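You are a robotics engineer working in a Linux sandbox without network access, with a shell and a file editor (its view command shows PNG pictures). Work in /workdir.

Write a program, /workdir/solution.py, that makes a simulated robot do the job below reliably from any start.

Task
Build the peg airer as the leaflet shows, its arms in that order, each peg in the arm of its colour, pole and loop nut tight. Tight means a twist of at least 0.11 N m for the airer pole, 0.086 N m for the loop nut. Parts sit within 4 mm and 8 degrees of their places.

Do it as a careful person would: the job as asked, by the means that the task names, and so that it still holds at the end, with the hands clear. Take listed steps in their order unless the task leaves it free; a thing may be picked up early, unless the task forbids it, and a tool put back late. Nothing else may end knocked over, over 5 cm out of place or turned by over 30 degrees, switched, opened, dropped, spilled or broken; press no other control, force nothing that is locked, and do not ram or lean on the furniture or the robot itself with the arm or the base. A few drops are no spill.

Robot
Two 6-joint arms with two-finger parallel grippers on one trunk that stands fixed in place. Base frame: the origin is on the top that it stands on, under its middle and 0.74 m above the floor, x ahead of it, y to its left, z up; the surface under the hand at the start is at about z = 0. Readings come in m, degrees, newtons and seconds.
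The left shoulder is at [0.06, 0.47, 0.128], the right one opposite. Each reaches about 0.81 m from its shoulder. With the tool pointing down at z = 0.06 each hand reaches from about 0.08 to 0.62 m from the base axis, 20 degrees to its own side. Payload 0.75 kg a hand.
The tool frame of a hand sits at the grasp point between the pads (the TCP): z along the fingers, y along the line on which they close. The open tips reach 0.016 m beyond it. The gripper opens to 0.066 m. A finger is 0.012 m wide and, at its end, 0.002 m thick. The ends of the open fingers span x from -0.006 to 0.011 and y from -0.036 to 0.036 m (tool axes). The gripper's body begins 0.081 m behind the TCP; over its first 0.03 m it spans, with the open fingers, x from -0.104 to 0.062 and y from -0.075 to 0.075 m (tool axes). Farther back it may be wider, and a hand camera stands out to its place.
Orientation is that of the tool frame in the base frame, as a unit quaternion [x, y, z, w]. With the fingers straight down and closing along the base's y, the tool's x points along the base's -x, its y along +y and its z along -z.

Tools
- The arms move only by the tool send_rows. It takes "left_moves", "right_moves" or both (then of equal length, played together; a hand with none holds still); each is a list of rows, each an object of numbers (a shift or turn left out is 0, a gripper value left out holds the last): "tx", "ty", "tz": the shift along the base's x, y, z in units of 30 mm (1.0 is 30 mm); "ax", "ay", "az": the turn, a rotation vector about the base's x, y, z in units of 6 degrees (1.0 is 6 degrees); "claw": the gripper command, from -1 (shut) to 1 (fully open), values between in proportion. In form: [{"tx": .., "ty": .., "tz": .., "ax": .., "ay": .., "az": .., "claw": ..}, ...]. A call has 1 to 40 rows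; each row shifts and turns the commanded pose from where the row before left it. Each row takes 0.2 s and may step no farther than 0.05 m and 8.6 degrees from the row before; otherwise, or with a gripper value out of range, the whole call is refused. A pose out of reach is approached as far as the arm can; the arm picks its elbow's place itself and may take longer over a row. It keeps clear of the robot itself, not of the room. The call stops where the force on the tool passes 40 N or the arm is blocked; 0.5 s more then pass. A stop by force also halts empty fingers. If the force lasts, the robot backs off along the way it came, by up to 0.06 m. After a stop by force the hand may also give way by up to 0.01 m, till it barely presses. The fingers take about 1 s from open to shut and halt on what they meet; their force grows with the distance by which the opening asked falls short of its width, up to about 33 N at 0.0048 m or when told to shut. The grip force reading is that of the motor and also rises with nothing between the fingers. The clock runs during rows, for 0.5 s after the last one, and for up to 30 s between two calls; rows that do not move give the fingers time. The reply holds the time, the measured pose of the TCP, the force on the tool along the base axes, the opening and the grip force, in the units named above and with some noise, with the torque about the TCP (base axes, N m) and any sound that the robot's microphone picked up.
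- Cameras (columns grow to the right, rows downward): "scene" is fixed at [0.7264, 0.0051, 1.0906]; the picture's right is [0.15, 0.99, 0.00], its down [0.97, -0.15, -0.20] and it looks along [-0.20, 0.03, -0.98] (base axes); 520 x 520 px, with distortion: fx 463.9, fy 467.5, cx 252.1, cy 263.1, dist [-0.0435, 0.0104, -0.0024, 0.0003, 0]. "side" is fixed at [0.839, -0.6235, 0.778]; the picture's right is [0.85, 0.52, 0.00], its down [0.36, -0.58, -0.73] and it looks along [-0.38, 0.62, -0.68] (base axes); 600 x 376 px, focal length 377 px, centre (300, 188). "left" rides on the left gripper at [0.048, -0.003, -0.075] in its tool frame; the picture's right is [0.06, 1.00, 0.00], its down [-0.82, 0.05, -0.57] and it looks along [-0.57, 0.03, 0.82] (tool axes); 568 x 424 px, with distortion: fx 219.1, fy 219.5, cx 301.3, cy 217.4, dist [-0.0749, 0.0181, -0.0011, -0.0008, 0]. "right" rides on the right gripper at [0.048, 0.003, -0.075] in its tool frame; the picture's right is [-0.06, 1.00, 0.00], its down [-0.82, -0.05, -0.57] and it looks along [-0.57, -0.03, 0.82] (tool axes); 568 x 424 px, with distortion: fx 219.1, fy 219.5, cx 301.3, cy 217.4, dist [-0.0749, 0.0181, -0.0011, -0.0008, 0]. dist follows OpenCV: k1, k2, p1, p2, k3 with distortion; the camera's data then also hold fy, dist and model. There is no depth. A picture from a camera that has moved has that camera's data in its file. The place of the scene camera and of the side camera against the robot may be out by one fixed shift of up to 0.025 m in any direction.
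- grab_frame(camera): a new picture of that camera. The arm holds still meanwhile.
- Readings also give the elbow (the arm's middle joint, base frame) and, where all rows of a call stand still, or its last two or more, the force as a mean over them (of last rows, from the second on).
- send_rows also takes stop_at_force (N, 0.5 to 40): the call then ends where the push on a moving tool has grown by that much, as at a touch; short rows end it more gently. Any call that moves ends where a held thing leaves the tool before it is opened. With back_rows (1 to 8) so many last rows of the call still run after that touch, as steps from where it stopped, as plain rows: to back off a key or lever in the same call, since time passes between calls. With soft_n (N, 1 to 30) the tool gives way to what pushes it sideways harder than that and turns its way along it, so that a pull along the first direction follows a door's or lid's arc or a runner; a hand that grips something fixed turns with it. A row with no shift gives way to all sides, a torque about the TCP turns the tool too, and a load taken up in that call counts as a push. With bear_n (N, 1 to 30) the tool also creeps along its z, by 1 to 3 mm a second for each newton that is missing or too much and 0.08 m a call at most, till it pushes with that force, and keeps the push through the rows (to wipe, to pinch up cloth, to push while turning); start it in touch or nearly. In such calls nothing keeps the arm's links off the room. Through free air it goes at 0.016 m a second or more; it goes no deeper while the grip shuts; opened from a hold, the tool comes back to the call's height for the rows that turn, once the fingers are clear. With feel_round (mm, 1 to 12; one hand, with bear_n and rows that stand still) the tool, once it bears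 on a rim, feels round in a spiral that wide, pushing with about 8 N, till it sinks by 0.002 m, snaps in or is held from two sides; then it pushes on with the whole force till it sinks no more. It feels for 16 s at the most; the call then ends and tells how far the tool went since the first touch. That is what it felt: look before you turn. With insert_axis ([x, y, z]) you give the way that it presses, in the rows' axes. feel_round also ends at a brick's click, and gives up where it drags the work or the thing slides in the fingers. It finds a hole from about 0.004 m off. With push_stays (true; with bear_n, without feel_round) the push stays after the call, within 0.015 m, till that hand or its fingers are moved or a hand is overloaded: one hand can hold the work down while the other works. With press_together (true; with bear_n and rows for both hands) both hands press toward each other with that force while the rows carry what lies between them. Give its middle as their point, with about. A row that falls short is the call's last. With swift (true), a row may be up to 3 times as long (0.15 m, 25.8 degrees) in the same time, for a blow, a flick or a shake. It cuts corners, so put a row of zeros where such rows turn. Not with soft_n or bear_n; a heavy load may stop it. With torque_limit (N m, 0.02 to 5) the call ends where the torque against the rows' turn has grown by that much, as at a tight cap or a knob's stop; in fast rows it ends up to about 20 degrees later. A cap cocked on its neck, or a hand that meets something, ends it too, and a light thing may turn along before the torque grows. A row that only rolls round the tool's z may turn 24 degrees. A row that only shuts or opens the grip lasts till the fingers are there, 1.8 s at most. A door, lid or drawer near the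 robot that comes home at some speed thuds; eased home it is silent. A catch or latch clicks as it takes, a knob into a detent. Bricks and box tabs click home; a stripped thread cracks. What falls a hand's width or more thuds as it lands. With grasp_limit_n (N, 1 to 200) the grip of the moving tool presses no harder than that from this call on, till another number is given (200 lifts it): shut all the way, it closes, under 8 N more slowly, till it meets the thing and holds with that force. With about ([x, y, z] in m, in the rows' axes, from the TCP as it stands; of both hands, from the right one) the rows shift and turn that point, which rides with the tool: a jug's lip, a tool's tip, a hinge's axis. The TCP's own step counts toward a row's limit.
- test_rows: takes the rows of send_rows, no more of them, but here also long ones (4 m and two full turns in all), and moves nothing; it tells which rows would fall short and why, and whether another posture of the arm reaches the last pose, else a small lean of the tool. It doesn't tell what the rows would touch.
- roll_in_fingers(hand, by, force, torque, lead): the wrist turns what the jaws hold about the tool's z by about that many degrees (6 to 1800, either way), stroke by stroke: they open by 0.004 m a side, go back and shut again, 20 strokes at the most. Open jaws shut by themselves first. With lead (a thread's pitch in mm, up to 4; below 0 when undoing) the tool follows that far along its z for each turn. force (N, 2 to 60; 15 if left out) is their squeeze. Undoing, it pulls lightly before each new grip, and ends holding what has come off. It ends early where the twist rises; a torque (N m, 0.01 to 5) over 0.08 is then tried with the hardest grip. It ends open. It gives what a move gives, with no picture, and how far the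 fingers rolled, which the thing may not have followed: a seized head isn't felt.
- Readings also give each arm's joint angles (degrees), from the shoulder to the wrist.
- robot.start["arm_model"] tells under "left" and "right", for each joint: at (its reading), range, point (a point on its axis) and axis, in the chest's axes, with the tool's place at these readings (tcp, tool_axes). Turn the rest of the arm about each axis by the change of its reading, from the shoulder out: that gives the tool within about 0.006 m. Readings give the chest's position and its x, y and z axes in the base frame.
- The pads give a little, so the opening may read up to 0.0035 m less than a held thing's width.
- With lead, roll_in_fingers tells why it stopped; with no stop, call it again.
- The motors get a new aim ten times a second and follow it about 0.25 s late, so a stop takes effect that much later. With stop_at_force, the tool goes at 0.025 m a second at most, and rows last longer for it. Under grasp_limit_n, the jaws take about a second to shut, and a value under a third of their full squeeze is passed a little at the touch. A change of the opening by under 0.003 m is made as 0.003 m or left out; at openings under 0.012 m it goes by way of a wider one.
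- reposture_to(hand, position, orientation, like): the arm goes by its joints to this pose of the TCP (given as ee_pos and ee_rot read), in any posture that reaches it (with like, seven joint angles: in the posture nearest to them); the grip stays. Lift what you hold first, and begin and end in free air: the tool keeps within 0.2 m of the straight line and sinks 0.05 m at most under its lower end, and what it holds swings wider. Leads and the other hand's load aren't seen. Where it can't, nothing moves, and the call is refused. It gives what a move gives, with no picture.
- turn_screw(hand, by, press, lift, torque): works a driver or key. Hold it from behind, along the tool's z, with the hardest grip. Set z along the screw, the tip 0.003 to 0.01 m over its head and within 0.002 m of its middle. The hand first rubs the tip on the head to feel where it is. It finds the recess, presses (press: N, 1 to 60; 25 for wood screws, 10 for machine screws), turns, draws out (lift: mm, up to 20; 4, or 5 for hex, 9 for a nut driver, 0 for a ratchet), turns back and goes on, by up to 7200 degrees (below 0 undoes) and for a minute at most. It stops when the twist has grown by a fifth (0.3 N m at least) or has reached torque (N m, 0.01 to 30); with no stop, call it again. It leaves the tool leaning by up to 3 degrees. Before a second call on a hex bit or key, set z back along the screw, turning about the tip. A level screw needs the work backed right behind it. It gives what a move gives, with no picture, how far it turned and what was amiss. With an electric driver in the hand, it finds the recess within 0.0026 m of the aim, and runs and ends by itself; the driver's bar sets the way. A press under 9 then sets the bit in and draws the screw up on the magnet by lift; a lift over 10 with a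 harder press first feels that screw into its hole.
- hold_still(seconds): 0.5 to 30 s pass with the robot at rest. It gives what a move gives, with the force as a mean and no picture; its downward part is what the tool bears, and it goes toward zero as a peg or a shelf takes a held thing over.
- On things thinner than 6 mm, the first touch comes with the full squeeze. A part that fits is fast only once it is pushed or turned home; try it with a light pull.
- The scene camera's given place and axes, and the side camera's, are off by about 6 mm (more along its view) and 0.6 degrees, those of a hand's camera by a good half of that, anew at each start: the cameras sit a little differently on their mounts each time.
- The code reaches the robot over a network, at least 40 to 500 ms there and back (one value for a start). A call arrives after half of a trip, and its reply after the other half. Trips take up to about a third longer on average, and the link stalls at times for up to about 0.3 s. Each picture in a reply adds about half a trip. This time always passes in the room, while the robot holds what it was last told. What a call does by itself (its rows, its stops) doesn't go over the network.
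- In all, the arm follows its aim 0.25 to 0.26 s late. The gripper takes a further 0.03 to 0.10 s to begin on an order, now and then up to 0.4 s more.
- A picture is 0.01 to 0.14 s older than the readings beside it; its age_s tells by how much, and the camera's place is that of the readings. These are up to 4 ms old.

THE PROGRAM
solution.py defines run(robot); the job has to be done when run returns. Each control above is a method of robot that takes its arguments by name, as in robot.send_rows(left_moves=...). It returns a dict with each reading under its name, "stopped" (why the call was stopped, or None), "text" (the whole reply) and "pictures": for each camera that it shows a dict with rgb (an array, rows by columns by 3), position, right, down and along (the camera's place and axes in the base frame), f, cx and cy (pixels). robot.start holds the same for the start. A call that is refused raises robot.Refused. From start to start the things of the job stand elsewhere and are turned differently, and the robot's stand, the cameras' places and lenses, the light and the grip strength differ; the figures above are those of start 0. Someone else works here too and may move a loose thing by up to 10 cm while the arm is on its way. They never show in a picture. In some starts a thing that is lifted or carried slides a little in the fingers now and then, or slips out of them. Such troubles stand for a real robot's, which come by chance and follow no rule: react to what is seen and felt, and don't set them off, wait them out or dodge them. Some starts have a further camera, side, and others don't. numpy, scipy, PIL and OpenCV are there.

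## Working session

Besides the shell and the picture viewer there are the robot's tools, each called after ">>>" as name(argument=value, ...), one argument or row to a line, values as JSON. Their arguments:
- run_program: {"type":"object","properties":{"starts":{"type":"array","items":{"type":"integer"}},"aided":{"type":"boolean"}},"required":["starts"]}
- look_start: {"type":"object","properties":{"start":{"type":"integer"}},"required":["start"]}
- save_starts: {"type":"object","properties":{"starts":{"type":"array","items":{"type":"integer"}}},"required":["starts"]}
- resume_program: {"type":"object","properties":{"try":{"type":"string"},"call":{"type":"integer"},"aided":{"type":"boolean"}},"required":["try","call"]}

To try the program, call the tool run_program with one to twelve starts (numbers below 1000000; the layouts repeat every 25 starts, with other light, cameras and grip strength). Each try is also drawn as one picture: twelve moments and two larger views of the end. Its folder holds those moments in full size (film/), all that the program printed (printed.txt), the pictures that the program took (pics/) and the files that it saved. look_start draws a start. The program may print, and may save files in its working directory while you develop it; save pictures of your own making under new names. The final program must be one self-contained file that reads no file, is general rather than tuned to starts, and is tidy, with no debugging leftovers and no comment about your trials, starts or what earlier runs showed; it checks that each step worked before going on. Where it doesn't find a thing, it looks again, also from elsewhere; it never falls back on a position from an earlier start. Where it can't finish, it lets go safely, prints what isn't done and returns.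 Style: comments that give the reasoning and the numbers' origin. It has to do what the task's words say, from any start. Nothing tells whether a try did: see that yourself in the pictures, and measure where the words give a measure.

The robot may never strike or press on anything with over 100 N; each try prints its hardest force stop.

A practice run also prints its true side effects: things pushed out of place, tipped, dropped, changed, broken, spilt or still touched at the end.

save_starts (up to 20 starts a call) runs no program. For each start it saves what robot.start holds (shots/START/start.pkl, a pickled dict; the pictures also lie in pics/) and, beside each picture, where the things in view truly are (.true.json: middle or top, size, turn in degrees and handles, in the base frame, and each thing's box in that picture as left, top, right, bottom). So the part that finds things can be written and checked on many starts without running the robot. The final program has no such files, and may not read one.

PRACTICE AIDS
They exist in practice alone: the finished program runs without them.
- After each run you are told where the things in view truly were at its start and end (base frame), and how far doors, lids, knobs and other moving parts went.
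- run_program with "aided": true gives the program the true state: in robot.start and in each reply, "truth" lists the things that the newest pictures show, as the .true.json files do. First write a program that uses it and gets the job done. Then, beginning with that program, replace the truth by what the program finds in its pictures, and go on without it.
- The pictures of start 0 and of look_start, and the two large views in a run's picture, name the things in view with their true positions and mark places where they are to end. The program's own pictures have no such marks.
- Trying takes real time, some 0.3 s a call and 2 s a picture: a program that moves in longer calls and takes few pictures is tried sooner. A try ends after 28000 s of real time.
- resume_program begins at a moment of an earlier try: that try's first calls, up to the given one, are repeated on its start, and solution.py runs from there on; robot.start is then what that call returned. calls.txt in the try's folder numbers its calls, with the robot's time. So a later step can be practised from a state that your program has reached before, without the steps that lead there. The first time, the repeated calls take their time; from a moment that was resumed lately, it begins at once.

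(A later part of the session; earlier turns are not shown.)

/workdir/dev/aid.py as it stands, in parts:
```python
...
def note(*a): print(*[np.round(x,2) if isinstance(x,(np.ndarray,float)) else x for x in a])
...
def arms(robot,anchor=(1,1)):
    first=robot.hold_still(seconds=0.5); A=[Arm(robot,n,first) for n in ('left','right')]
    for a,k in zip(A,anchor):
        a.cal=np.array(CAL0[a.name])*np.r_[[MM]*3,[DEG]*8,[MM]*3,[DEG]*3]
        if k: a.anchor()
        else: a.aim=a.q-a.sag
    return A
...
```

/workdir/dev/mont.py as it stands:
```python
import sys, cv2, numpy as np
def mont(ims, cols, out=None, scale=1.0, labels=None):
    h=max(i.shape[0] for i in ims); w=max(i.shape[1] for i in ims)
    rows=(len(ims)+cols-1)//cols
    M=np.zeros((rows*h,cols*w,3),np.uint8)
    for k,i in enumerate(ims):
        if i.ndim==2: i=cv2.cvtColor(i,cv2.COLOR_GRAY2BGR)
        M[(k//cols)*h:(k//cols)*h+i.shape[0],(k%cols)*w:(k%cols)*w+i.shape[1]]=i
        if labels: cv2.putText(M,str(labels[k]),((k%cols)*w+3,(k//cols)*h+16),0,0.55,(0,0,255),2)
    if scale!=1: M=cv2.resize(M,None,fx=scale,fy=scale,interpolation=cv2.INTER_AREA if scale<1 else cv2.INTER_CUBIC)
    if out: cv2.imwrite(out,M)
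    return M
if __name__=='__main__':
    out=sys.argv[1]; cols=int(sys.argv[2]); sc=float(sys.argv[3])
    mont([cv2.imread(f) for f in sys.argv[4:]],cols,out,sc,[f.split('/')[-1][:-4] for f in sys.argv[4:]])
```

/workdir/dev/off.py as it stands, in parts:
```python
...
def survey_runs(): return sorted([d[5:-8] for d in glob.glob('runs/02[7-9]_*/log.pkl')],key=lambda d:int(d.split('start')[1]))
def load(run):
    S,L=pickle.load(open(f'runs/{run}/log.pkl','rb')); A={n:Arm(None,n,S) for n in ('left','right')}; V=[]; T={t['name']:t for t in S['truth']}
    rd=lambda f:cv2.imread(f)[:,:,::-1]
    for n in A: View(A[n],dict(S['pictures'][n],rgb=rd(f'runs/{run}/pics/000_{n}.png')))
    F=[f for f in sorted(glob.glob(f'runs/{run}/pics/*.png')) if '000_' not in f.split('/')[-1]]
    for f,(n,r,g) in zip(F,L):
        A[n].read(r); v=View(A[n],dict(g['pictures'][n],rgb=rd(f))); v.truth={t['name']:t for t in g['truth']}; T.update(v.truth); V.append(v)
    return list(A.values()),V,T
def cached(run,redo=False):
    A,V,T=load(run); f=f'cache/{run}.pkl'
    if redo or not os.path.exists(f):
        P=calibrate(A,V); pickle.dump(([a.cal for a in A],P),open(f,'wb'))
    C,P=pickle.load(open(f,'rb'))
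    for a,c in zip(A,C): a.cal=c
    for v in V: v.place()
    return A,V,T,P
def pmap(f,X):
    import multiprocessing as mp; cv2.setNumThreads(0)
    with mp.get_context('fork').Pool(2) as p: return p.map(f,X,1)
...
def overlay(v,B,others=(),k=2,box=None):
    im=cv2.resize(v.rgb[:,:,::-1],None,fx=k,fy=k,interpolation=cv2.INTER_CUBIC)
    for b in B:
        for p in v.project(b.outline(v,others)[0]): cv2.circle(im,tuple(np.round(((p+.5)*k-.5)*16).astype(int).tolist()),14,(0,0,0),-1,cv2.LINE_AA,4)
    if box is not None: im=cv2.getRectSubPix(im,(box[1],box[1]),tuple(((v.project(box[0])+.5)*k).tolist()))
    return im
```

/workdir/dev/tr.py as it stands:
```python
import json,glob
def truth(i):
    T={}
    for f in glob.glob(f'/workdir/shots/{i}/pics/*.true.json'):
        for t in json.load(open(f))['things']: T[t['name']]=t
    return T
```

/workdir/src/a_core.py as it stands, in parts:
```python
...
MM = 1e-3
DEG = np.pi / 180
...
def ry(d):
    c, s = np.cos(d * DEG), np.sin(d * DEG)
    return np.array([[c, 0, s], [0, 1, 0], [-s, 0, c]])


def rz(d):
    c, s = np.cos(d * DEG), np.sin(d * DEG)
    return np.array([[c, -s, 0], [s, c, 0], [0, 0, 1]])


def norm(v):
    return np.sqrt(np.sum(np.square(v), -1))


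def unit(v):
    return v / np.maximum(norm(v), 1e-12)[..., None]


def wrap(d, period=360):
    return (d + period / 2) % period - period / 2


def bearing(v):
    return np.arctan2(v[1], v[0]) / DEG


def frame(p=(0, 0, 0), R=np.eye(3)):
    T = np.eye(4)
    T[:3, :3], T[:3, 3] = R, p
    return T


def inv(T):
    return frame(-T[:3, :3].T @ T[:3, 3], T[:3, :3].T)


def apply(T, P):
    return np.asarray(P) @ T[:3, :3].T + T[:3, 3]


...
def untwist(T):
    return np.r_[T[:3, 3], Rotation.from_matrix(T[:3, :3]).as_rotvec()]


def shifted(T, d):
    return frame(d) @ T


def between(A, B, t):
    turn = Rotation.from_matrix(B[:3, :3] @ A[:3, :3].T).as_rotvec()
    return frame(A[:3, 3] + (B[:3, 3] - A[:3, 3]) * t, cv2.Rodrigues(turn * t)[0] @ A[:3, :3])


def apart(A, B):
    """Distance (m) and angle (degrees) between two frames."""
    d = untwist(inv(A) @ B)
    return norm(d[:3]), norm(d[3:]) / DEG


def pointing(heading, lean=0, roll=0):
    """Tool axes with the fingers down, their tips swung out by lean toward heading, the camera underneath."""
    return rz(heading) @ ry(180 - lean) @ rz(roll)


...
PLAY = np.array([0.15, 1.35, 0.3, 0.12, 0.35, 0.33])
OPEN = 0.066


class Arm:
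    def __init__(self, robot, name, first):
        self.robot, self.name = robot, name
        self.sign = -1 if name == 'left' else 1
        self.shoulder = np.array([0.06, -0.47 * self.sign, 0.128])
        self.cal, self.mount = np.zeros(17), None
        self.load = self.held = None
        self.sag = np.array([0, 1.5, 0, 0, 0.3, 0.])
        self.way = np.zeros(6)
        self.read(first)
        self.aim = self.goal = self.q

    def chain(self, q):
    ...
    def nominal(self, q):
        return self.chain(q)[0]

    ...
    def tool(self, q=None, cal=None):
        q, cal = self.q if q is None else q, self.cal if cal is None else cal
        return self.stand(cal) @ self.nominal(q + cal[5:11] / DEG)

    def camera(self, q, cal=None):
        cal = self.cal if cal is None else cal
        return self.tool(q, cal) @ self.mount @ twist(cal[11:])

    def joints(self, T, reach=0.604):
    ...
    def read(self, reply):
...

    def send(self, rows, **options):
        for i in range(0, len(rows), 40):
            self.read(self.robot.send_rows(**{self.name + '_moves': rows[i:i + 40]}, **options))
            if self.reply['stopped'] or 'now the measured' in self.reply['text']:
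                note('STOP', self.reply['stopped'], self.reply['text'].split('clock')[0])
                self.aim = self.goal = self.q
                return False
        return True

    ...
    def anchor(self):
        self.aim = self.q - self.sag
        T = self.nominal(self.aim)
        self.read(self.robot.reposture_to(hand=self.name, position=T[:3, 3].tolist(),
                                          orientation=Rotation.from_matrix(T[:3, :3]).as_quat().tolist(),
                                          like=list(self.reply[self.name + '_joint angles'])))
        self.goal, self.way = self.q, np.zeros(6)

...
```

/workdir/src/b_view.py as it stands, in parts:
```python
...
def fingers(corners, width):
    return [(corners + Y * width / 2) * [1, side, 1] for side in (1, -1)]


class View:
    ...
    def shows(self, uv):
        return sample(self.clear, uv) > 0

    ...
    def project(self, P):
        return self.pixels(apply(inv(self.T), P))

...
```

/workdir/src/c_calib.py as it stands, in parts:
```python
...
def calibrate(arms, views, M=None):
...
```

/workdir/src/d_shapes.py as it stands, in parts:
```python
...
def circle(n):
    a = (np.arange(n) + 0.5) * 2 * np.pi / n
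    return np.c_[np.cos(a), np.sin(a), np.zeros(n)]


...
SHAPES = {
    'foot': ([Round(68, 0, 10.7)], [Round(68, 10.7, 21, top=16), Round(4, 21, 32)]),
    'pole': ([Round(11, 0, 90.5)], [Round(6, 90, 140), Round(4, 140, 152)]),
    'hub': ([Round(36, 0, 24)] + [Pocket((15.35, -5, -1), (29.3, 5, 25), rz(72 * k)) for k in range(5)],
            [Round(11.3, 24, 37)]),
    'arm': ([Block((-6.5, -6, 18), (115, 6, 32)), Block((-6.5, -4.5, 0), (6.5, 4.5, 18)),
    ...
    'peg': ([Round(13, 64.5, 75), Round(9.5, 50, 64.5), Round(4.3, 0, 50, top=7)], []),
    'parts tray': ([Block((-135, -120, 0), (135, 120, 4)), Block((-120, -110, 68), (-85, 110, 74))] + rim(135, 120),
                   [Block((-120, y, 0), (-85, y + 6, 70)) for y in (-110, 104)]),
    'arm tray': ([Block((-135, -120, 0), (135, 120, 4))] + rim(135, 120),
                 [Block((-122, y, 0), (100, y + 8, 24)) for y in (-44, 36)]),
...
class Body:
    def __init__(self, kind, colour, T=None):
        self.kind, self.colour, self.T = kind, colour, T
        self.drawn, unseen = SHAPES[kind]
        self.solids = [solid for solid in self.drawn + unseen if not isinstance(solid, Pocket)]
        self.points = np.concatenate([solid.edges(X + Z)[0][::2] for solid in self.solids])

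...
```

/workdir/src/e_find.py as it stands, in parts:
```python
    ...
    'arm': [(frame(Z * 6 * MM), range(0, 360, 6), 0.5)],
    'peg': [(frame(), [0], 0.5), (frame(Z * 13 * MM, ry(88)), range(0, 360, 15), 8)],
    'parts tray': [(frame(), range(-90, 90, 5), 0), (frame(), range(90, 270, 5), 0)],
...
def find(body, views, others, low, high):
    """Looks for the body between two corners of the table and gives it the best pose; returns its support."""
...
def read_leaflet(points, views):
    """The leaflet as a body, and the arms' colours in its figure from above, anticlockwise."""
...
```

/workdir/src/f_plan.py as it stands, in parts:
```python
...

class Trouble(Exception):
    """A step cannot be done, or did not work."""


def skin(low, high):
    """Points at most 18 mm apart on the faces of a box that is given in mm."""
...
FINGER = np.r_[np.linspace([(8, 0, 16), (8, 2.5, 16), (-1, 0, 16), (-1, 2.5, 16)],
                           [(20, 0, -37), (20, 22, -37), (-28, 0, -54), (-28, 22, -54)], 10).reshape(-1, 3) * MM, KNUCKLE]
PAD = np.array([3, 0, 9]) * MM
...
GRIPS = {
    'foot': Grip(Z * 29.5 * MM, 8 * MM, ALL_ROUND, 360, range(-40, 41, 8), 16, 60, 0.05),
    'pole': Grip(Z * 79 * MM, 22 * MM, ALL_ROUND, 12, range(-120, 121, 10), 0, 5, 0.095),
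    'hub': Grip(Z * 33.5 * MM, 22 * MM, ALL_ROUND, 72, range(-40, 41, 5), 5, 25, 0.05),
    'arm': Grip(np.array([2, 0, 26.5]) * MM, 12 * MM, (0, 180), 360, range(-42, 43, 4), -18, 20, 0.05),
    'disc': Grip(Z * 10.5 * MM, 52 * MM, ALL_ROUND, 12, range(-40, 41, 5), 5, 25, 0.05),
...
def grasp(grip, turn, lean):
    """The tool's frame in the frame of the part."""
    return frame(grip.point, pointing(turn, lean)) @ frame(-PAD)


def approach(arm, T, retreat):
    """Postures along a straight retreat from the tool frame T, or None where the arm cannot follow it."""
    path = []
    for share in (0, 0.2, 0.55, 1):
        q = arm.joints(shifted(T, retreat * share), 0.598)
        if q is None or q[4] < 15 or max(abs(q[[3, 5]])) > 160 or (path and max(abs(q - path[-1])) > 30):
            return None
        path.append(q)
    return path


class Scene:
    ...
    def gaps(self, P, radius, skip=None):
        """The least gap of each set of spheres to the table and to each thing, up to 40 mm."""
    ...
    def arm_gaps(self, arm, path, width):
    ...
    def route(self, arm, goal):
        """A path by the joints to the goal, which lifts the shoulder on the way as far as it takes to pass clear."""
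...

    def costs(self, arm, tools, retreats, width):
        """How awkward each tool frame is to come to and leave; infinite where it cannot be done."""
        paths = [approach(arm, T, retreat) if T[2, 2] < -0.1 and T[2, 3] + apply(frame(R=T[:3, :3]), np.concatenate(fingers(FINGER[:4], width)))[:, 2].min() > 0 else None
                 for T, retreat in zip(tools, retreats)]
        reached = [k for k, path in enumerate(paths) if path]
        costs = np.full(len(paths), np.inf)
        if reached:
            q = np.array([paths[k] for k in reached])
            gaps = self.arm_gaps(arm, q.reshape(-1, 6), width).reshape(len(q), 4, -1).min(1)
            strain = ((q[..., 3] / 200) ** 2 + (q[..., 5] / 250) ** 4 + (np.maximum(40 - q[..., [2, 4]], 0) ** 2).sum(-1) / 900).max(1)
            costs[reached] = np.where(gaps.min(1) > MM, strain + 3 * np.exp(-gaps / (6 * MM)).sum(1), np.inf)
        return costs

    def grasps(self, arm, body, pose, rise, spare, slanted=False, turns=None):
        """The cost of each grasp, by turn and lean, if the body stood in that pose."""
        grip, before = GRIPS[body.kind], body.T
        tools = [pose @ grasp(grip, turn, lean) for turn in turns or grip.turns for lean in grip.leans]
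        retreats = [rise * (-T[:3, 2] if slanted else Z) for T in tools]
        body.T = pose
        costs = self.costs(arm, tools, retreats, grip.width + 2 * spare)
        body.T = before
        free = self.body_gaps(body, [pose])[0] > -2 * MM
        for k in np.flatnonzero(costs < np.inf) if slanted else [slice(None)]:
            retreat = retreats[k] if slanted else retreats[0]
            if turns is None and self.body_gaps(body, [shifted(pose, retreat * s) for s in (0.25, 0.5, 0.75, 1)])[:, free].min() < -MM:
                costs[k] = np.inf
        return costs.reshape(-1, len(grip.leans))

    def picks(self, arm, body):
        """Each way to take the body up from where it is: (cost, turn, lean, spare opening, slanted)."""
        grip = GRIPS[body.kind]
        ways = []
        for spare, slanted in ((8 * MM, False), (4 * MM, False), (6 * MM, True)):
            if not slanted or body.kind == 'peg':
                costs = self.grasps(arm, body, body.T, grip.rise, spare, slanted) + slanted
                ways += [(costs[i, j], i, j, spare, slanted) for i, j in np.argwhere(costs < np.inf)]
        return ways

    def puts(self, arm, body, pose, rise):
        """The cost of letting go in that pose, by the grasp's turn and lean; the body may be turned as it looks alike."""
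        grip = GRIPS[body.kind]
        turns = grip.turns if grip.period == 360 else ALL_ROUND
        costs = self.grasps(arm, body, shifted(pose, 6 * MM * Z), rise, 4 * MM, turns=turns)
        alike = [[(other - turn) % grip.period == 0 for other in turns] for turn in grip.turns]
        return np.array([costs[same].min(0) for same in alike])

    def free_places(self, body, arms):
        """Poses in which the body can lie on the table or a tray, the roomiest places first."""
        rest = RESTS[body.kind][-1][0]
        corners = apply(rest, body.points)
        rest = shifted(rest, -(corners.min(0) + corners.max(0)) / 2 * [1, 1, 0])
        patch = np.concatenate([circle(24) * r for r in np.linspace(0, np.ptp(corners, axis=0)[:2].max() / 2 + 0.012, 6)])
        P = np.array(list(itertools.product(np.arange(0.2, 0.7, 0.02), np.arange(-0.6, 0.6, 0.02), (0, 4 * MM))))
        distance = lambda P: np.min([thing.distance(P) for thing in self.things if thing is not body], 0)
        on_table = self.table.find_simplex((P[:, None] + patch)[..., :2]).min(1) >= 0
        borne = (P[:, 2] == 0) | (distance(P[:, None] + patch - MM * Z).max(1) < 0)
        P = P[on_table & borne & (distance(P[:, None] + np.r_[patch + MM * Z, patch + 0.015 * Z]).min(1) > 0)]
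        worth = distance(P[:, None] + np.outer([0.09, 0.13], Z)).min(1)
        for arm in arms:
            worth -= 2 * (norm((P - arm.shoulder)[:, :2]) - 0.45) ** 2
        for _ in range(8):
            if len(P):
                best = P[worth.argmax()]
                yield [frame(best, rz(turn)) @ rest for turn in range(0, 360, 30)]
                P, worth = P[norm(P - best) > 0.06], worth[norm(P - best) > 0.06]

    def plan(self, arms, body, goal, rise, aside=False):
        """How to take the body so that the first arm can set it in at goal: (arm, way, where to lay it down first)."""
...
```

```bash
cd /workdir && python3 - <<'E'
s=open('/workdir/src/a_core.py').read()
s=s[:s.index("    def send(self")]
s=s.replace("class Arm:",'''class Trouble(Exception):
    """A step cannot be done, or did not work."""


class Arm:''').replace("        self.aim = self.goal = self.q\n","        self.aim = self.q\n")
s+='''    def send(self, rows):
        for i in range(0, len(rows), 40):
            self.read(self.robot.send_rows(**{self.name + '_moves': rows[i:i + 40]}))
            stopped = self.reply['stopped'] or 'now the measured' in self.reply['text']
            if stopped:
                note('STOP', self.reply['stopped'], self.reply['text'].split('clock')[0])
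                self.anchor()
            if self.load and self.width < self.load.grip.width / 2:
                lost, self.load = self.load, None
                lost.T = self.tool() @ self.held
                raise Trouble(f'the {lost} left the fingers')
            if stopped:
                raise Trouble(f'the {self.name} arm was stopped')

    def steer(self, aims, rest=0, most=8.4):
        rows = []
        for aim in aims:
            A, B = self.nominal(self.aim), self.nominal(aim)
            shift, turn = B[:3, 3] - A[:3, 3], Rotation.from_matrix(B[:3, :3] @ A[:3, :3].T).as_rotvec(degrees=True)
            n = int(max(norm(shift) / 0.048, norm(turn) / most)) + 1
            rows += [dict(zip(('tx', 'ty', 'tz', 'ax', 'ay', 'az'), (np.r_[shift / 0.03, turn / 6] / n).tolist()))] * n
            self.aim = aim
        self.send(rows + [{'tx': 0.0}] * rest)

    def roll(self, degrees):
        self.steer([self.aim + JOINT[5] * degrees * share for share in ((0.5, 1) if abs(degrees) > 90 else (1,))], most=23.9)

    def follow(self, path):
        aims, before = [], self.q
        for q in path:
            self.way = np.clip(self.way + (q - before) / 0.1, -1, 1)
            aims.append(q - self.sag + self.way * PLAY)
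            before = q
        self.steer(aims, 2)
        self.sag += 0.7 * np.clip(self.q - path[-1], -1.5, 1.5)

    def anchor(self):
        self.aim = self.q - self.sag
        T = self.nominal(self.aim)
        self.read(self.robot.reposture_to(hand=self.name, position=T[:3, 3].tolist(),
                                          orientation=Rotation.from_matrix(T[:3, :3]).as_quat().tolist(),
                                          like=list(self.reply[self.name + '_joint angles'])))
        self.way = np.zeros(6)

    def travel(self, path):
        rows = np.r_[0, np.cumsum(np.max(abs(np.diff(path, axis=0)) / PACE, 1))]
        n = int(1.5 * rows[-1]) + 2
        t = np.arange(1, n + 1) / n
        eased = rows[-1] * (t - 0.7 * np.sin(2 * np.pi * t) / (2 * np.pi))
        self.follow(np.transpose([np.interp(eased, rows, angles) for angles in np.transpose(path)]))

    def line(self, T, step=0.012):
        here = self.tool()
        distance, angle = apart(here, T)
        n = int(max(distance / step, angle / 5)) + 1
        path = [self.joints(between(here, T, k / n)) for k in range(1, n + 1)]
        if any(q is None for q in path) or abs(np.diff([self.q] + path, axis=0)).max() > 25:
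            raise Trouble(f'the {self.name} arm cannot follow a line')
        self.follow(path)

    def joint_step(self, shift, turn=(0, 0, 0)):
        T, pivots, axes = self.chain(self.q)
        return np.linalg.solve(np.r_[np.cross(axes, T[:3, 3] - pivots).T, axes.T] * DEG, np.r_[shift, turn])

    def sink(self, depth, rows=1):
        step = depth / norm(self.tool()[:2, 3] - self.shoulder[:2]) / DEG
        slack = (np.sign(step) - self.way[1]) * PLAY[1] * 0.85
        self.way[1] = np.sign(step)
        self.steer([self.aim + JOINT[1] * (slack + step * k / rows) for k in range(1, rows + 1)], 1)

    def settle(self, point, place, across=0.7 * MM, height=2 * MM):
        idle = np.zeros(3)
        for k in range(14):
            here = apply(self.tool(), point)
            miss = place - here
            if abs(miss[2]) > height:
                step = 0.7 * miss * Z
                self.sink(-step[2])
            elif norm(miss[:2]) > across:
                step = 0.7 * miss * [1, 1, 0]
                self.steer([self.aim + self.joint_step(step)], 1)
            else:
                break
            idle += step - (apply(self.tool(), point) - here)
            if norm(idle) > 0.025:
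                raise Trouble(f'the {self.name} hand is held up')
        note('  settle', k, (apply(self.tool(), point) - place) / MM)

    def seat(self, point, place, rim, floor, press=7 * MM, widest=7 * MM):
        here = apply(self.tool(), point)
        place = np.array(place[:2])
        wanted = here[2]
        radius, phase, offset = 0, 0, np.zeros(3)
        per_metre = JOINT[1] / norm(here[:2] - self.shoulder[:2]) / DEG
        slack = (1 - self.way[1]) * PLAY[1] * 0.85 * JOINT[1]
        self.way[1] = 1
        trace = []
        for _ in range(90):
            inside = here[2] < rim - 4 * MM
            stalled = here[2] - wanted > press
            if here[2] < floor - 2 * MM or stalled and (here[2] < floor + 2.5 * MM or radius > widest):
                break
            if inside:
                place += 0.3 * (here[:2] - place)
            aim = self.aim + slack + self.joint_step(np.r_[place - here[:2], 0] * (0.25 if stalled else 0.5))
            slack = 0
            if stalled:
                radius = max(radius + 0.25 * MM, 1.5 * MM)
                aims = []
                for _ in range(2):
                    phase += 55
                    aim = aim + self.joint_step(rz(phase) @ X * radius - offset)
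                    offset = rz(phase) @ X * radius
                    aims.append(aim)
            else:
                aim, radius, offset = aim - self.joint_step(offset), 0, np.zeros(3)
                room = min(wanted, here[2]) - (floor if inside else rim)
                if room > 14 * MM and here[2] - wanted < 3 * MM:
                    wanted -= 6 * MM
                    aims = [aim + self.joint_step(-6 * MM * Z * k / 2) for k in (1, 2)]
                else:
                    wanted -= 2.5 * MM
                    aims = [aim + per_metre * 2.5 * MM]
            self.steer(aims)
            here = apply(self.tool(), point)
            wanted = min(wanted, here[2])
            trace.append(np.round(np.r_[here[:2] - place, here[2] - rim, radius] / MM, 1).tolist())
        note('  seat', len(trace), *trace[:3], '..', *trace[3:-1:3], trace[-1], 'floor', (floor - rim) / MM)
        self.steer([self.aim - per_metre * (here[2] - wanted) - self.joint_step(offset)])
        return here[2]

    def jaws(self, width):
        self.send([{'claw': float(np.clip(2 * width / OPEN - 1, -1, 1))}])
        return self.width
'''
s=s.replace("OPEN = 0.066\n","PACE = np.array([4.5, 4.5, 6, 11, 11, 11])\nJOINT = np.eye(6)\nOPEN = 0.066\n")
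open('/workdir/src/a_core.py','w').write(s)
s=open('/workdir/src/f_plan.py').read()
s=s.replace('''class Trouble(Exception):
    """A step cannot be done, or did not work."""


''','')
s=s.replace("grip, before = GRIPS[body.kind], body.T","grip, before = body.grip, body.T").replace("grip = GRIPS[body.kind]","grip = body.grip")
s+='''
    def work_spot(self, arms, leaflet, trays):
        P = np.array(list(itertools.product(np.arange(0.3, 0.55, 3 * MM), np.arange(-0.1, 0.25, 3 * MM), [0])))
        rim = P[:, None] + circle(48) * 0.068 + 3 * MM * Z
        tips = P[:, None] + circle(48) * 0.155 + 0.083 * Z
        P = P[np.min([leaflet.distance(tips)] + [tray.distance(rim) for tray in trays], (0, 2)) > 4 * MM]
        left, right = [norm((P - arm.shoulder)[:, :2]) for arm in arms]
        return P[np.argmin(right + 5 * np.maximum(left - 0.53, 0))]
'''
open('/workdir/src/f_plan.py','w').write(s)
s=open('/workdir/src/d_shapes.py').read()
s=s.replace("        self.drawn, unseen = SHAPES[kind]\n","        self.grip = GRIPS.get(kind)\n        self.drawn, unseen = SHAPES[kind]\n")
open('/workdir/src/d_shapes.py','w').write(s)
s=open('/workdir/src/e_find.py').read()
s=s.replace("(frame(Z * 13 * MM, ry(88)), range(0, 360, 15), 8)","(frame(Z * 8 * MM, ry(85)), range(0, 360, 15), 8)")
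open('/workdir/src/e_find.py','w').write(s)
E
cat > src/g_job.py <<'E'


# ---------------------------------------------------------------- the job

SURVEY = np.array([[0, -25, 110, 0, 85, 0], [-5, 15, 72, -25, 100, -60], [-12, 18, 58, 0, 100, -130],
                   [-10, 25, 55, 35, 110, 35], [-30, 25, 55, 15, 110, 85], [-45, 15, 68, -15, 75, 40],
                   [-45, 15, 65, 15, 70, 130], [-45, 10, 55, -5, 95, 140], [-28, 12, 70, 10, 70, 150],
                   [-8, 10, 75, 0, 85, 160], [-30, 5, 78, -10, 102, 110], [-20, -35, 125, 25, 72, 70.]])
PARK = SURVEY[0]
TABLE = (0.15, -0.65), (0.8, 0.65)

# Heights of each part's origin: where it first meets the airer, where it comes to rest, and where it ends.
Seat = collections.namedtuple('Seat', 'rim floor end')
SEATS = {kind: Seat(*np.array(heights) * MM) for kind, heights in {
    'pole': (32, 23.5, 20), 'hub': (172, 110, 110), 'arm': (134, 117, 116.5), 'disc': (172, 149, 148.5),
    'nut': (172, 166, 160), 'peg': (148, 86, 83.5)}.items()}
POCKET, RING = 22.5 * MM, 127.5 * MM


def upright(T, height):
    return frame(np.r_[T[:2, 3], height], rz(bearing(T[:3, 0])))


class Job:
    def __init__(self, robot):
        self.robot, self.scene = robot, Scene()
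        self.left, self.right = self.arms = [Arm(robot, name, robot.start) for name in ('left', 'right')]
        self.trays = [Body('parts tray', 'grey'), Body('arm tray', 'grey')]
        self.foot, self.disc = Body('foot', 'slate'), Body('disc', 'slate')
        self.hub, self.pole, self.nut = [Body(kind, 'white') for kind in ('hub', 'pole', 'nut')]
        self.bars = {colour: Body('arm', colour) for colour in COLOURS}
        self.pegs = {colour: Body('peg', colour) for colour in COLOURS}

    # ------------------------------------------------------------ moving and looking

    def move(self, arm, q):
        for other in self.arms:
            if other is not arm and max(abs(other.q - PARK)[:3]) > 25:
                other.travel(self.scene.route(other, PARK))
        arm.travel(self.scene.route(arm, q))

    def look(self, arm):
        return View(arm, self.robot.grab_frame(camera=arm.name)['pictures'][arm.name])

    def survey(self):
        for arm in self.arms:
            View(arm, self.robot.start['pictures'][arm.name])
        for arm in self.arms[::-1]:
            arm.anchor()
            arm.travel([arm.q, PARK])
        views = []
        for arm in self.arms[::-1]:
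            for q in SURVEY * [-arm.sign, 1, 1, -arm.sign, 1, -arm.sign]:
                arm.travel([arm.q, q])
                views.append(self.look(arm))
        self.leaflet, self.order = read_leaflet(calibrate(self.arms, views), views)
        things = self.scene.things = [self.leaflet]
        right, left = views[:len(SURVEY)], views[len(SURVEY):]

        def locate(body, views, low, high):
            if find(body, views, things, low, high) <= 0.5:
                self.search(body)
            things.append(body)

        locate(self.foot, views, (0.25, -0.25), (0.7, 0.25))
        locate(self.trays[0], left, (0.25, 0.05), (0.78, 0.6))
        locate(self.trays[1], right, (0.25, -0.65), (0.78, 0))
        for body in (self.hub, self.pole, self.nut, self.disc):
            locate(body, left, self.trays[0].T[:2, 3] - 0.16, self.trays[0].T[:2, 3] + 0.16)
        for colour in COLOURS:
            locate(self.bars[colour], right, (0.28, -0.58), (0.7, -0.08))
            locate(self.pegs[colour], left, (0.22, 0), (0.76, 0.62))

    def search(self, body):
        """Looks for a thing that is not where it was, from the nearer arm's survey postures first."""
        note('SEARCH', body)
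        last = np.array([0.45, 0, 0]) if body.T is None else body.T[:3, 3]
        views = []
        for arm in sorted(self.arms, key=lambda arm: norm(arm.shoulder - last)):
            arm.jaws(OPEN)
            postures = SURVEY * [-arm.sign, 1, 1, -arm.sign, 1, -arm.sign]
            for q in sorted(postures, key=lambda q: norm(apply(inv(arm.camera(q)), last * [1, 1, 0]) - [0, -0.08, 0.2])):
                try:
                    self.move(arm, q)
                except Trouble:
                    continue
                views.append(self.look(arm))
                if len(views) % 4 == 0 and find(body, views, self.scene.things, *TABLE) > 0.5:
                    spy('found', body)
                    return
        raise Trouble(f'the {body} is nowhere to be seen')

    def refit(self, body, views, spread, pivot=None, reaches=(14, 8, 5, 3, 2)):
        """Corrects the body's pose from the views, if they show it; tells whether they do."""
        before = body.T
        support, n = fit(body, views, spread, self.scene.things, pivot, reaches)
        P = frame(before[:3, 3]) if pivot is None else pivot
        note('  refit', body, support, n, untwist(inv(P) @ body.T @ inv(before) @ P) / np.repeat([MM, DEG], 3))
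        if support < 0.5:
            body.T = before
        spy('', body)
        return support >= 0.5

    # ------------------------------------------------------------ taking and placing

    def take(self, arm, body, way):
        """Closes the fingers on the body. False if it was not where it was thought to be."""
        _, turn, lean, spare, slanted = way
        grip = body.grip
        hold = grasp(grip, grip.turns[turn], grip.leans[lean])
        planned = body.T @ hold
        arm.retreat = grip.rise * (-planned[:3, 2] if slanted else Z)
        self.move(arm, approach(arm, planned, arm.retreat)[-1])
        arm.jaws(OPEN)
        tilt = 0.3 if body.T[2, 2] > 0.99 else 3
        if not self.refit(body, [self.look(arm)], (4, 4, 0.5, tilt, tilt, 5), frame(apply(body.T, grip.point))):
            self.search(body)
            return False
        T = body.T @ hold
        distance, angle = apart(T, planned)
        if distance > 4 * MM or angle > 8:
            return False
        arm.jaws(grip.width + 2 * spare)
        arm.line(shifted(T, unit(arm.retreat) * 2 * MM))
        arm.settle(PAD, apply(T, PAD))
        off = apply(inv(arm.tool()) @ T, PAD) - PAD
        width = arm.jaws(0)
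        note('  grip', body, width / MM)
        if not -3.5 * MM < width - grip.width < 2 * MM:
            raise Trouble(f'the fingers missed the {body}')
        arm.load, arm.held = body, frame(off * [1, 0, 1]) @ inv(hold)
        return True

    def withdraw(self, arm):
        T = shifted(arm.tool(), arm.retreat)
        arm.retreat = None
        arm.sink(-6 * MM)
        while arm.joints(T, 0.602) is None and apart(T, arm.tool())[0] > 5 * MM:
            T = between(arm.tool(), T, 0.8)
        arm.line(T)

    def let_go(self, arm):
        body, arm.load = arm.load, None
        body.T = arm.tool() @ arm.held
        arm.jaws(body.grip.width + 8 * MM)
        self.withdraw(arm)

    def see_load(self, arm):
        """Measures how the load sits in the fingers, where it may have slid or swung about the pads."""
        view, body = self.look(arm), arm.load
        body.T = arm.tool(view.q) @ arm.held
        self.refit(body, [view], (2.5, 0.7, 2.5, 1, 5, 1), arm.tool(view.q) @ frame(PAD))
        arm.held = inv(arm.tool(view.q)) @ body.T
        return view

    def carry(self, arm, goal, rise):
        """Brings the load to that height over the goal, in the handiest of the turns that look alike, and returns it."""
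        body = arm.load
        goals = [goal @ frame(R=rz(turn)) for turn in range(0, 360, body.grip.period)]
        tools = [shifted(T, 6 * MM * Z) @ inv(arm.held) for T in goals]
        costs = self.scene.costs(arm, tools, [rise * Z] * len(goals), body.grip.width + 8 * MM, lenient=True)
        if costs.min() == np.inf:
            raise Trouble(f'the {body} cannot be placed as it is held')
        self.move(arm, arm.joints(shifted(tools[costs.argmin()], rise * Z)))
        return goals[costs.argmin()]

    def lay_down(self, arm, pose):
        grip = arm.load.grip
        pose = self.carry(arm, pose, 0.03)
        self.see_load(arm)
        arm.retreat = 0.04 * Z
        arm.line(shifted(pose, 3 * MM * Z) @ inv(arm.held))
        place = apply(pose, grip.point)
        arm.seat(apply(arm.held, grip.point), place, 1, place[2], 4 * MM, -1)
        self.let_go(arm)

    def fetch(self, arm, body, goal, aside=False):
        """Gets the body into that arm's fingers in a way that suits the goal; with aside, only out of the way."""
        seat = SEATS[body.kind]
        for _ in range(8):
            taker, way, stop = self.scene.plan(sorted(self.arms, key=lambda a: a is not arm), body, goal,
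                                               seat.rim - seat.end + 0.012, aside)
            if self.take(taker, body, way):
                self.withdraw(taker)
                if stop is not None:
                    self.lay_down(taker, stop)
                if stop is None or aside:
                    return
        raise Trouble(f'the {body} cannot be picked up')

    def insert(self, arm, base, place):
        """Sets the load in; place() is its goal, which hangs on the pose of the base."""
        body = arm.load
        seat = SEATS[body.kind]
        turned = inv(place()) @ self.carry(arm, place(), seat.rim - seat.end + 0.012)
        for _ in range(2):
            view = self.see_load(arm)
            self.refit(base, [view], (1.5, 1.5, 0.2, 0.1, 0.1, 3), reaches=(8, 5, 3, 2))
            goal = place() @ turned
            over = shifted(goal, (seat.rim - seat.end + 5 * MM) * Z)
            distance, angle = apart(arm.tool() @ arm.held, over)
            if distance > 5 * MM or angle > 1.5:
                arm.line(over @ inv(arm.held))
            arm.settle(arm.held[:3, 3], over[:3, 3], 0.6 * MM, 2.5 * MM)
        arm.retreat = (max(seat.rim - seat.end + 0.015, body.grip.rise)) * Z
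        height = arm.seat(arm.held[:3, 3], goal[:3, 3], seat.rim, seat.floor, 5 * MM if body.kind == 'peg' else 7 * MM)
        if height > seat.floor + max(3 * MM, 0.25 * (seat.rim - seat.floor)):
            arm.retreat = (seat.rim - height + 0.015) * Z
            raise Trouble(f'the {body} did not go in')
        self.let_go(arm)
        body.T = shifted(goal, (seat.floor - seat.end) * Z)

    def persist(self, step, *arguments):
        """Runs a step; after a mishap it backs the hands off and runs it again."""
        for tries_left in range(5, -1, -1):
            try:
                for arm in self.arms:
                    if arm.retreat is not None:
                        if not arm.load:
                            arm.jaws(arm.width + 0.012)
                        self.withdraw(arm)
                return step(*arguments)
            except Trouble as trouble:
                note('TROUBLE', trouble)
                if not tries_left:
                    raise

    def mount(self, arm, body, base, place):
        note('mount', body)
        if arm.load is not body:
            self.fetch(arm, body, place())
        self.insert(arm, base, place)
        arm.jaws(OPEN)
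        wanted = body.T
        if not self.refit(body, [self.look(arm)], (1, 1, 3, 2, 2, 4)):
            raise Trouble(f'the {body} is not in its place')

    # ------------------------------------------------------------ the steps

    def drag_foot(self, spot):
        foot, grip = self.foot, self.foot.grip
        for _ in range(5):
            gap = (spot - foot.T[:3, 3]) * [1, 1, 0]
            note('drag', gap / MM)
            if norm(gap) < 4 * MM:
                return
            askew = np.sin((np.array(grip.turns) + bearing(foot.T[:3, 0]) - bearing(gap)) * DEG)[:, None] ** 2
            options = []
            for arm in self.arms:
                then = self.scene.puts(arm, foot, shifted(foot.T, gap), grip.rise) + askew
                options += [(way[0] + then[way[1:3]], arm, way) for way in self.scene.picks(arm, foot)]
            cost, arm, way = min(options, key=lambda option: option[0], default=(np.inf, None, None))
            if cost == np.inf:
                break
            note('  plan', arm.name, cost, grip.leans[way[2]], askew[way[1]])
            if not self.take(arm, foot, way):
                continue
            arm.sink(-8 * MM)
            for _ in range(4):
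                gap = (spot - apply(arm.tool() @ arm.held, grip.point)) * [1, 1, 0]
                if norm(gap) > 1.5 * MM:
                    n = int(norm(gap) / (7 * MM)) + 1
                    path = [arm.joints(shifted(arm.tool(), gap * k / n)) for k in range(1, n + 1)]
                    arm.steer([arm.aim + q - arm.q for q in path if q is not None], 2)
            self.let_go(arm)
            foot.T = shifted(upright(foot.T, 0), (apply(foot.T, grip.point) - foot.T[:3, 3]) * [1, 1, 0])
            arm.jaws(OPEN)
            if not self.refit(foot, [self.look(arm)], (4, 4, 0.3, 0, 0, 0)):
                self.search(foot)
        raise Trouble('the foot cannot be brought within reach of both hands')

    def make_room(self):
        things = self.scene.things
        self.scene.table = Delaunay(np.concatenate([apply(t.T, t.points) for t in things] + [[a.shoulder for a in self.arms]])[:, :2])
        spot = self.scene.work_spot(self.arms, self.leaflet, self.trays)
        note('spot', spot / MM)
        far_ring = frame((spot + 0.15 * unit((spot - self.left.shoulder) * [1, 1, 0])) + SEATS['peg'].end * Z)
        track = [Body('foot', 'slate', frame(P)) for P in np.linspace(self.foot.T[:3, 3], spot, 4)]
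        airer = Body('airer', 'white', frame(spot))
        for peg in sorted(self.pegs.values(), key=lambda peg: -norm(peg.T[:3, 3] - spot)):
            P = apply(peg.T, peg.points)
            if norm(P - spot).min() < 0.3:
                self.scene.things = things + [airer]
                blocked = min(foot.distance(P).min() for foot in track) < 0.01 or not self.scene.picks(self.left, peg)
                self.scene.things = things
                if blocked:
                    self.scene.reserved = spot
                    self.persist(self.fetch, self.left, peg, far_ring, True)
        self.scene.reserved = spot
        self.persist(self.drag_foot, spot)

    def screw(self, body, stroke):
        arm, grip = self.left, body.grip
        body.T = upright(body.T, SEATS[body.kind].end + MM)
        starts = [body.T @ grasp(grip, turn, 0) for turn in grip.turns]
        T = min(starts, key=lambda T: 999 if arm.joints(T) is None else abs(arm.joints(T)[5] + stroke / 2))
        above = next(U for lean in range(0, 60, 2) for U in [frame(T[:3, 3] + grip.rise * Z, cv2.Rodrigues(
            np.cross(unit((T[:3, 3] - arm.shoulder) * [1, 1, 0]), Z) * lean * DEG)[0] @ T[:3, :3])] if arm.joints(U, 0.598) is not None)
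        self.move(arm, arm.joints(above))
        arm.jaws(grip.width + 0.022)
        arm.retreat = grip.rise * Z
        arm.line(shifted(T, 2 * MM * Z))
        torques, axis = [0], apply(T, PAD * Z)
        tight = lambda: np.mean(torques[-2:]) > 0.26 or min(torques[-6:]) > 0.19
        for _ in range(20):
            arm.settle(PAD * Z, axis, 1 * MM, 2.5 * MM)
            if not -3.5 * MM < arm.jaws(0) - grip.width < 2 * MM:
                raise Trouble(f'the fingers missed the {body}')
            arm.sink(4 * MM)
            turned, centres = 0, []
            while turned < stroke and not tight():
                step = min(45 if torques[-1] < 0.14 else 15, stroke - turned)
                arm.roll(step)
                turned += step
                torques.append(arm.reply[arm.name + '_moment'][2])
                centres.append(apply(arm.tool(), PAD * Z))
            note('  stroke', arm.width / MM, (np.mean(centres, 0) - axis) / MM, torques[-len(centres):])
            arm.jaws(grip.width + 0.022)
            if tight():
                body.T = upright(arm.tool(), SEATS[body.kind].end)
                arm.sink(-0.01)
                arm.retreat = None
                arm.line(above @ frame(R=rz(turned)))
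                return
            arm.sink(-3 * MM)
            arm.roll(-turned)
        raise Trouble(f'the {body} does not get tight')

    def pocket(self, direction):
        """The place of an arm in the pocket that is nearest to that direction."""
        turn = direction + wrap(bearing(self.hub.T[:3, 0]) - direction, 72)
        return frame(np.r_[self.hub.T[:2, 3], SEATS['arm'].end], rz(turn)) @ frame(POCKET * X)

    def turn_hub(self, bar, by, riders):
        """Pushes the bar round clockwise with the shut fingers, 0.1 m from the pole."""
        arm = self.right
        centre = np.r_[self.hub.T[:2, 3], 0]
        start = bearing(bar.T[:3, 0])
        spots = [centre + rz(start + a) @ [0.1, 0, 0.135] for a in np.linspace(16, 6 - by, 22)]
        axes = [pointing(heading, lean) for heading in range(0, 360, 20) for lean in (-30, -15, 0, 15, 30)]
        self.scene.things.remove(bar)
        costs = sum(self.scene.costs(arm, [frame(P, R) @ frame(-PAD) for R in axes], [0.04 * Z] * len(axes), 0) for P in spots[:1])
        self.scene.things = [t for t in self.scene.things if t not in riders]
        costs = costs + sum(self.scene.costs(arm, [frame(P, R) @ frame(-PAD) for R in axes], [0.04 * Z] * len(axes), 0) for P in spots[7::7])
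        self.scene.things += riders
        tools = [frame(P, axes[costs.argmin()]) @ frame(-PAD) for P in spots]
        note('turn hub', costs.min(), costs.argmin())
        self.move(arm, arm.joints(shifted(tools[0], 0.04 * Z)))
        arm.jaws(0)
        arm.retreat = 0.04 * Z
        arm.line(tools[0])
        arm.follow([arm.joints(T) for T in tools + tools[-2:-4:-1]])
        self.withdraw(arm)
        arm.jaws(OPEN)
        spin = frame(centre, rz(-by)) @ frame(-centre)
        for body in riders + [self.hub]:
            body.T = spin @ body.T

    def see_hub(self, arm, riders, views):
        """Measures how the hub is turned, and turns the arms in it along."""
        hub, before = self.hub, self.hub.T
        fits = []
        for turn in range(-24, 25, 12):
            hub.T = before @ frame(R=rz(turn))
            fits.append((fit(hub, views, (2, 2, 0.3, 0.1, 0.1, 10), [], reaches=(8, 5, 3, 2))[0], hub.T))
        support, hub.T = max(fits, key=lambda f: f[0])
        note('  hub', [round(f[0], 2) for f in fits], bearing((inv(before) @ hub.T)[:3, 0]))
        spy('', hub)
        for body in riders:
            body.T = hub.T @ inv(before) @ body.T

    def build(self):
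        left, right = self.arms
        self.survey()
        spy('survey', self)
        self.make_room()
        on = lambda base, kind: lambda: upright(base.T, SEATS[kind].end)
        self.persist(self.mount, left, self.pole, self.foot, on(self.foot, 'pole'))
        self.persist(self.screw, self.pole, 315)
        bars = [self.bars[colour] for colour in self.order]
        directions = range(0, 360, 10)
        pockets = [frame(np.r_[self.pole.T[:2, 3], SEATS['arm'].end], rz(d)) @ frame(POCKET * X) for d in directions]
        pick = self.scene.grasps(right, bars[0], bars[0].T, 0.05, 8 * MM) + ((np.array(bars[0].grip.leans) + 18) / 20) ** 2
        costs = [np.min(pick + self.scene.puts(right, bars[0], T, 0.035)) for T in pockets]
        direction = directions[np.argmin(np.convolve(costs, [1, 1, 1], 'same'))]
        note('direction', direction, min(costs))
        self.persist(self.mount, left, self.hub, self.pole,
                     lambda: frame(np.r_[self.pole.T[:2, 3], SEATS['hub'].end], rz(direction)))
        for k, bar in enumerate(bars):
            if k:
                self.persist(self.turn_hub, bars[k - 1], 72 + wrap(bearing(bars[k - 1].T[:3, 0]) - direction), bars[:k])
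                self.move(right, over_pocket)
                self.see_hub(right, bars[:k], [self.look(right)])
            self.persist(self.mount, right, bar, self.hub, lambda: self.pocket(direction))
            over_pocket = right.q
        self.persist(self.mount, left, self.disc, self.hub, on(self.hub, 'disc'))
        self.persist(self.mount, left, self.nut, self.disc, on(self.disc, 'nut'))
        self.persist(self.screw, self.nut, 180)
        for colour in self.order:
            bar = self.bars[colour]
            self.persist(self.mount, left, self.pegs[colour], bar, lambda: upright(bar.T @ frame(RING * X), SEATS['peg'].end))
        self.move(left, PARK)


def run(robot):
    try:
        Job(robot).build()
    except Trouble as trouble:
        print('Not finished:', trouble)
E
python3 - <<'E'
s=open('/workdir/src/f_plan.py').read()
s=s.replace('''def approach(arm, T, retreat):''','''def approach(arm, T, retreat, lenient=False):''')
s=s.replace('''        q = arm.joints(shifted(T, retreat * share), 0.598)
        if q is None or q[4] < 15 or max(abs(q[[3, 5]])) > 160 or''','''        q = arm.joints(shifted(T, retreat * share), 0.604 if lenient else 0.598)
        if q is None or q[4] < 15 - 5 * lenient or max(abs(q[[3, 5]])) > 160 + 8 * lenient or''')
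s=s.replace("def costs(self, arm, tools, retreats, width):","def costs(self, arm, tools, retreats, width, lenient=False):")
s=s.replace('''        paths = [approach(arm, T, retreat) if T[2, 2] < -0.1 and T[2, 3] + apply(frame(R=T[:3, :3]), np.concatenate(fingers(FINGER[:4], width)))[:, 2].min() > 0 else None
''','''        tips = np.concatenate(fingers(FINGER[:4], width))
        paths = [approach(arm, T, retreat, lenient) if T[2, 2] < -0.1 and apply(T, tips)[:, 2].min() > -MM else None
''')
s=s.replace("np.where(gaps.min(1) > MM,","np.where(gaps.min(1) > (-4 * MM if lenient else MM),")
s=s.replace("        P = P[on_table & borne &","        P = P[on_table & borne & (norm(P - self.reserved) > 0.2) &")
open('/workdir/src/f_plan.py','w').write(s)
s=open('/workdir/src/a_core.py').read()
s=s.replace("self.load = self.held = None","self.load = self.held = self.retreat = None")
open('/workdir/src/a_core.py','w').write(s)
E
cat > dev/dry.py <<'E'
exec(open('/workdir/dev/off.py').read())
import traceback
spy=lambda *a:None
def steer(self,aims,rest=0,most=0): self.aim=aims[-1]; self.q=self.aim.copy(); self.reply['left_moment']=[0,0,.3]
PLAY=PLAY*0
Arm.steer=steer
def jaws(self,w):
    self.width=min(w,OPEN)
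    if w==0:
        b=min([t for t in J.scene.things if t.grip],key=lambda t:norm(apply(t.T,t.grip.point)-apply(self.tool(),PAD)))
        if norm(apply(b.T,b.grip.point)-apply(self.tool(),PAD))<.01: self.width=b.grip.width
    return self.width
Arm.jaws=jaws
def seat(self,point,place,rim,floor,*a):
    self.line(shifted(self.tool(),np.r_[place[:2],floor]-apply(self.tool(),point))); return floor
Arm.seat=seat
fit=lambda *a,**k:(1,100)
class V_: pass
def look(self,arm): v=V_(); v.q=arm.q; return v
Job.look=look; Job.see_hub=lambda *a:None
def job(run):
    global J,note
    out=[]; note=lambda *a:out.append(' '.join(str(np.round(x,2)) if isinstance(x,(np.ndarray,float)) else str(x) for x in a)) if a[0].strip() not in ('settle','refit','grip','stroke','mount','drag') else 0
    class R: start=pickle.load(open(f'runs/{run}/log.pkl','rb'))[0]
    J=Job(R); t0=time.time()
    for a,c in zip(J.arms,pickle.load(open(f'cache/{run}.pkl','rb'))[0]): a.cal=c; a.sag=np.zeros(6); a.q=a.aim=PARK.copy()
    def survey():
        W=pickle.load(open(f'cache/{run}.world','rb')); J.leaflet=Body(*W[0]); J.order=COLOURS
        J.scene.things=[J.leaflet,J.foot,J.disc,J.hub,J.pole,J.nut,*J.trays,*J.bars.values(),*J.pegs.values()]
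        for b in J.scene.things: b.T=[w[2] for w in W if w[:2]==(b.kind,b.colour)][0]
    J.survey=survey
    try: J.build(); res='OK'
    except Exception as e: res='FAIL '+(str(e) if isinstance(e,Trouble) else traceback.format_exc()[-500:])
    open(f'cache/{run}.dry','w').write('\n'.join(out))
    short=[o for o in dict.fromkeys(out) if o.startswith(('TROUBLE','direction'))]
    return f'{run[9:]} t{time.time()-t0:.0f} {res} via {sum("via" in o and "inf" not in o for o in out)} {short}'
runs=[r for r in survey_runs() if len(sys.argv)<2 or r[9:] in sys.argv[1:]]
print('\n'.join(pmap(job,runs)))
E
python3 dev/dry.py 0 109; cat cache/027_start0.dry
```

```text
0 t37 FAIL the foot cannot be brought within reach of both hands via 2 ['TROUBLE the foot cannot be brought within reach of both hands']
109 t19 FAIL the green peg cannot be grasped via 1 ['TROUBLE the green peg cannot be grasped']
spot [399.  62.   0.]
  plan yellow peg 805 2.86 (48, (0.008, False))
  via [0.44 0.37 0.01] 7.03 8.21
  plan blue peg 778 2.88 (48, (0.008, False))
  via [0.24 0.3  0.01] 3.59 3.85
TROUBLE the foot cannot be brought within reach of both hands
TROUBLE the foot cannot be brought within reach of both hands
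TROUBLE the foot cannot be brought within reach of both hands
TROUBLE the foot cannot be brought within reach of both hands
TROUBLE the foot cannot be brought within reach of both hands
TROUBLE the foot cannot be brought within reach of both hands
```

```bash
cd /workdir && cat > /tmp/t.py <<'E'
exec(open('/workdir/dev/off.py').read())
def setup(run):
    class R: start=pickle.load(open(f'runs/{run}/log.pkl','rb'))[0]
    J=Job(R)
    for a,c in zip(J.arms,pickle.load(open(f'cache/{run}.pkl','rb'))[0]): a.cal=c
    W=pickle.load(open(f'cache/{run}.world','rb')); J.leaflet=Body(*W[0]); J.order=COLOURS
    J.scene.things=[J.leaflet,J.foot,J.disc,J.hub,J.pole,J.nut,*J.trays,*J.bars.values(),*J.pegs.values()]
    for b in J.scene.things: b.T=[w[2] for w in W if w[:2]==(b.kind,b.colour)][0]
    return J
E
cat /tmp/t.py - > /tmp/u.py <<'E'
J=setup('027_start0'); S=J.scene; f=J.foot; g=f.grip
for a in J.arms:
    print(len(S.picks(a,f)))
    for lean in (16,24,32):
        T=f.T@grasp(g,48*a.sign,lean); p=approach(a,T,.05*Z)
        print(lean,p and (S.arm_gaps(a,p,.024).min(0)/MM).round(1))
E
python3 /tmp/u.py; cat cache/028_start109.dry
```

```text
0
16 None
24 [21.1 31.9  0.1 40.  40.  40.  40.  40.  40.  40.  40.  40.  40.  40.  40.  40.  40.  40.  40. ]
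32 [20.9 33.4 -0.1 40.  40.  40.  40.  40.  40.  40.  40.  40.  40.  40.  40.  40.  40.  40.  40. ]
16
16 [21.4 40.   0.4 40.  40.  40.  40.  40.  40.  40.  40.  40.  40.  40.  40.  40.  40.  40.  40. ]
24 [21.1 40.   0.1 40.  40.  40.  40.  40.  40.  40.  40.  40.  40.  40.  40.  40.  40.  40.  40. ]
32 [20.9 40.  -0.1 40.  40.  40.  40.  40.  40.  40.  40.  40.  40.  40.  40.  40.  40.  40.  40. ]
spot [309.  86.   0.]
  plan red peg 732 2.69 (32, (0.008, False))
  via [0.5  0.11 0.01] 4.64 5.15
  plan green peg 0 inf None
  plan green peg 0 inf None
TROUBLE the green peg cannot be grasped
  plan green peg 0 inf None
  plan green peg 0 inf None
TROUBLE the green peg cannot be grasped
  plan green peg 0 inf None
  plan green peg 0 inf None
TROUBLE the green peg cannot be grasped
  plan green peg 0 inf None
  plan green peg 0 inf None
TROUBLE the green peg cannot be grasped
  plan green peg 0 inf None
  plan green peg 0 inf None
TROUBLE the green peg cannot be grasped
  plan green peg 0 inf None
  plan green peg 0 inf None
TROUBLE the green peg cannot be grasped
```

```bash
cd /workdir && cat /tmp/t.py - > /tmp/u.py <<'E'
ims=[]
for run in ('028_start109','027_start102','028_start114','029_start120','028_start124','028_start121'):
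    J=setup(run); A,V,T,P=cached(run)
    for p in J.pegs.values():
        if p.T[2,2]<.9:
            c=apply(p.T,[0,0,.04]); vs=sorted([v for v in V if v.shows(v.project(c[None]))[0]],key=lambda v:norm(v.T[:3,3]-c))[:2]
            for v in vs: ims.append(overlay(v,[p],k=2,box=(c,260)))
            print(run,p,c.round(3),round(bearing(-p.T[:3,2])),len(J.scene.picks(J.left,p)))
mont(ims,6,'v/a.png')
E
python3 /tmp/u.py
```

```text
028_start109 green peg [0.458 0.129 0.01 ] 42 0
027_start102 red peg [0.37  0.302 0.015] -14 34
028_start114 yellow peg [0.676 0.192 0.011] -176 0
029_start120 yellow peg [0.618 0.259 0.015] -83 37
028_start124 blue peg [0.597 0.369 0.019] 144 53
028_start121 pink peg [0.571 0.282 0.014] 42 98
```

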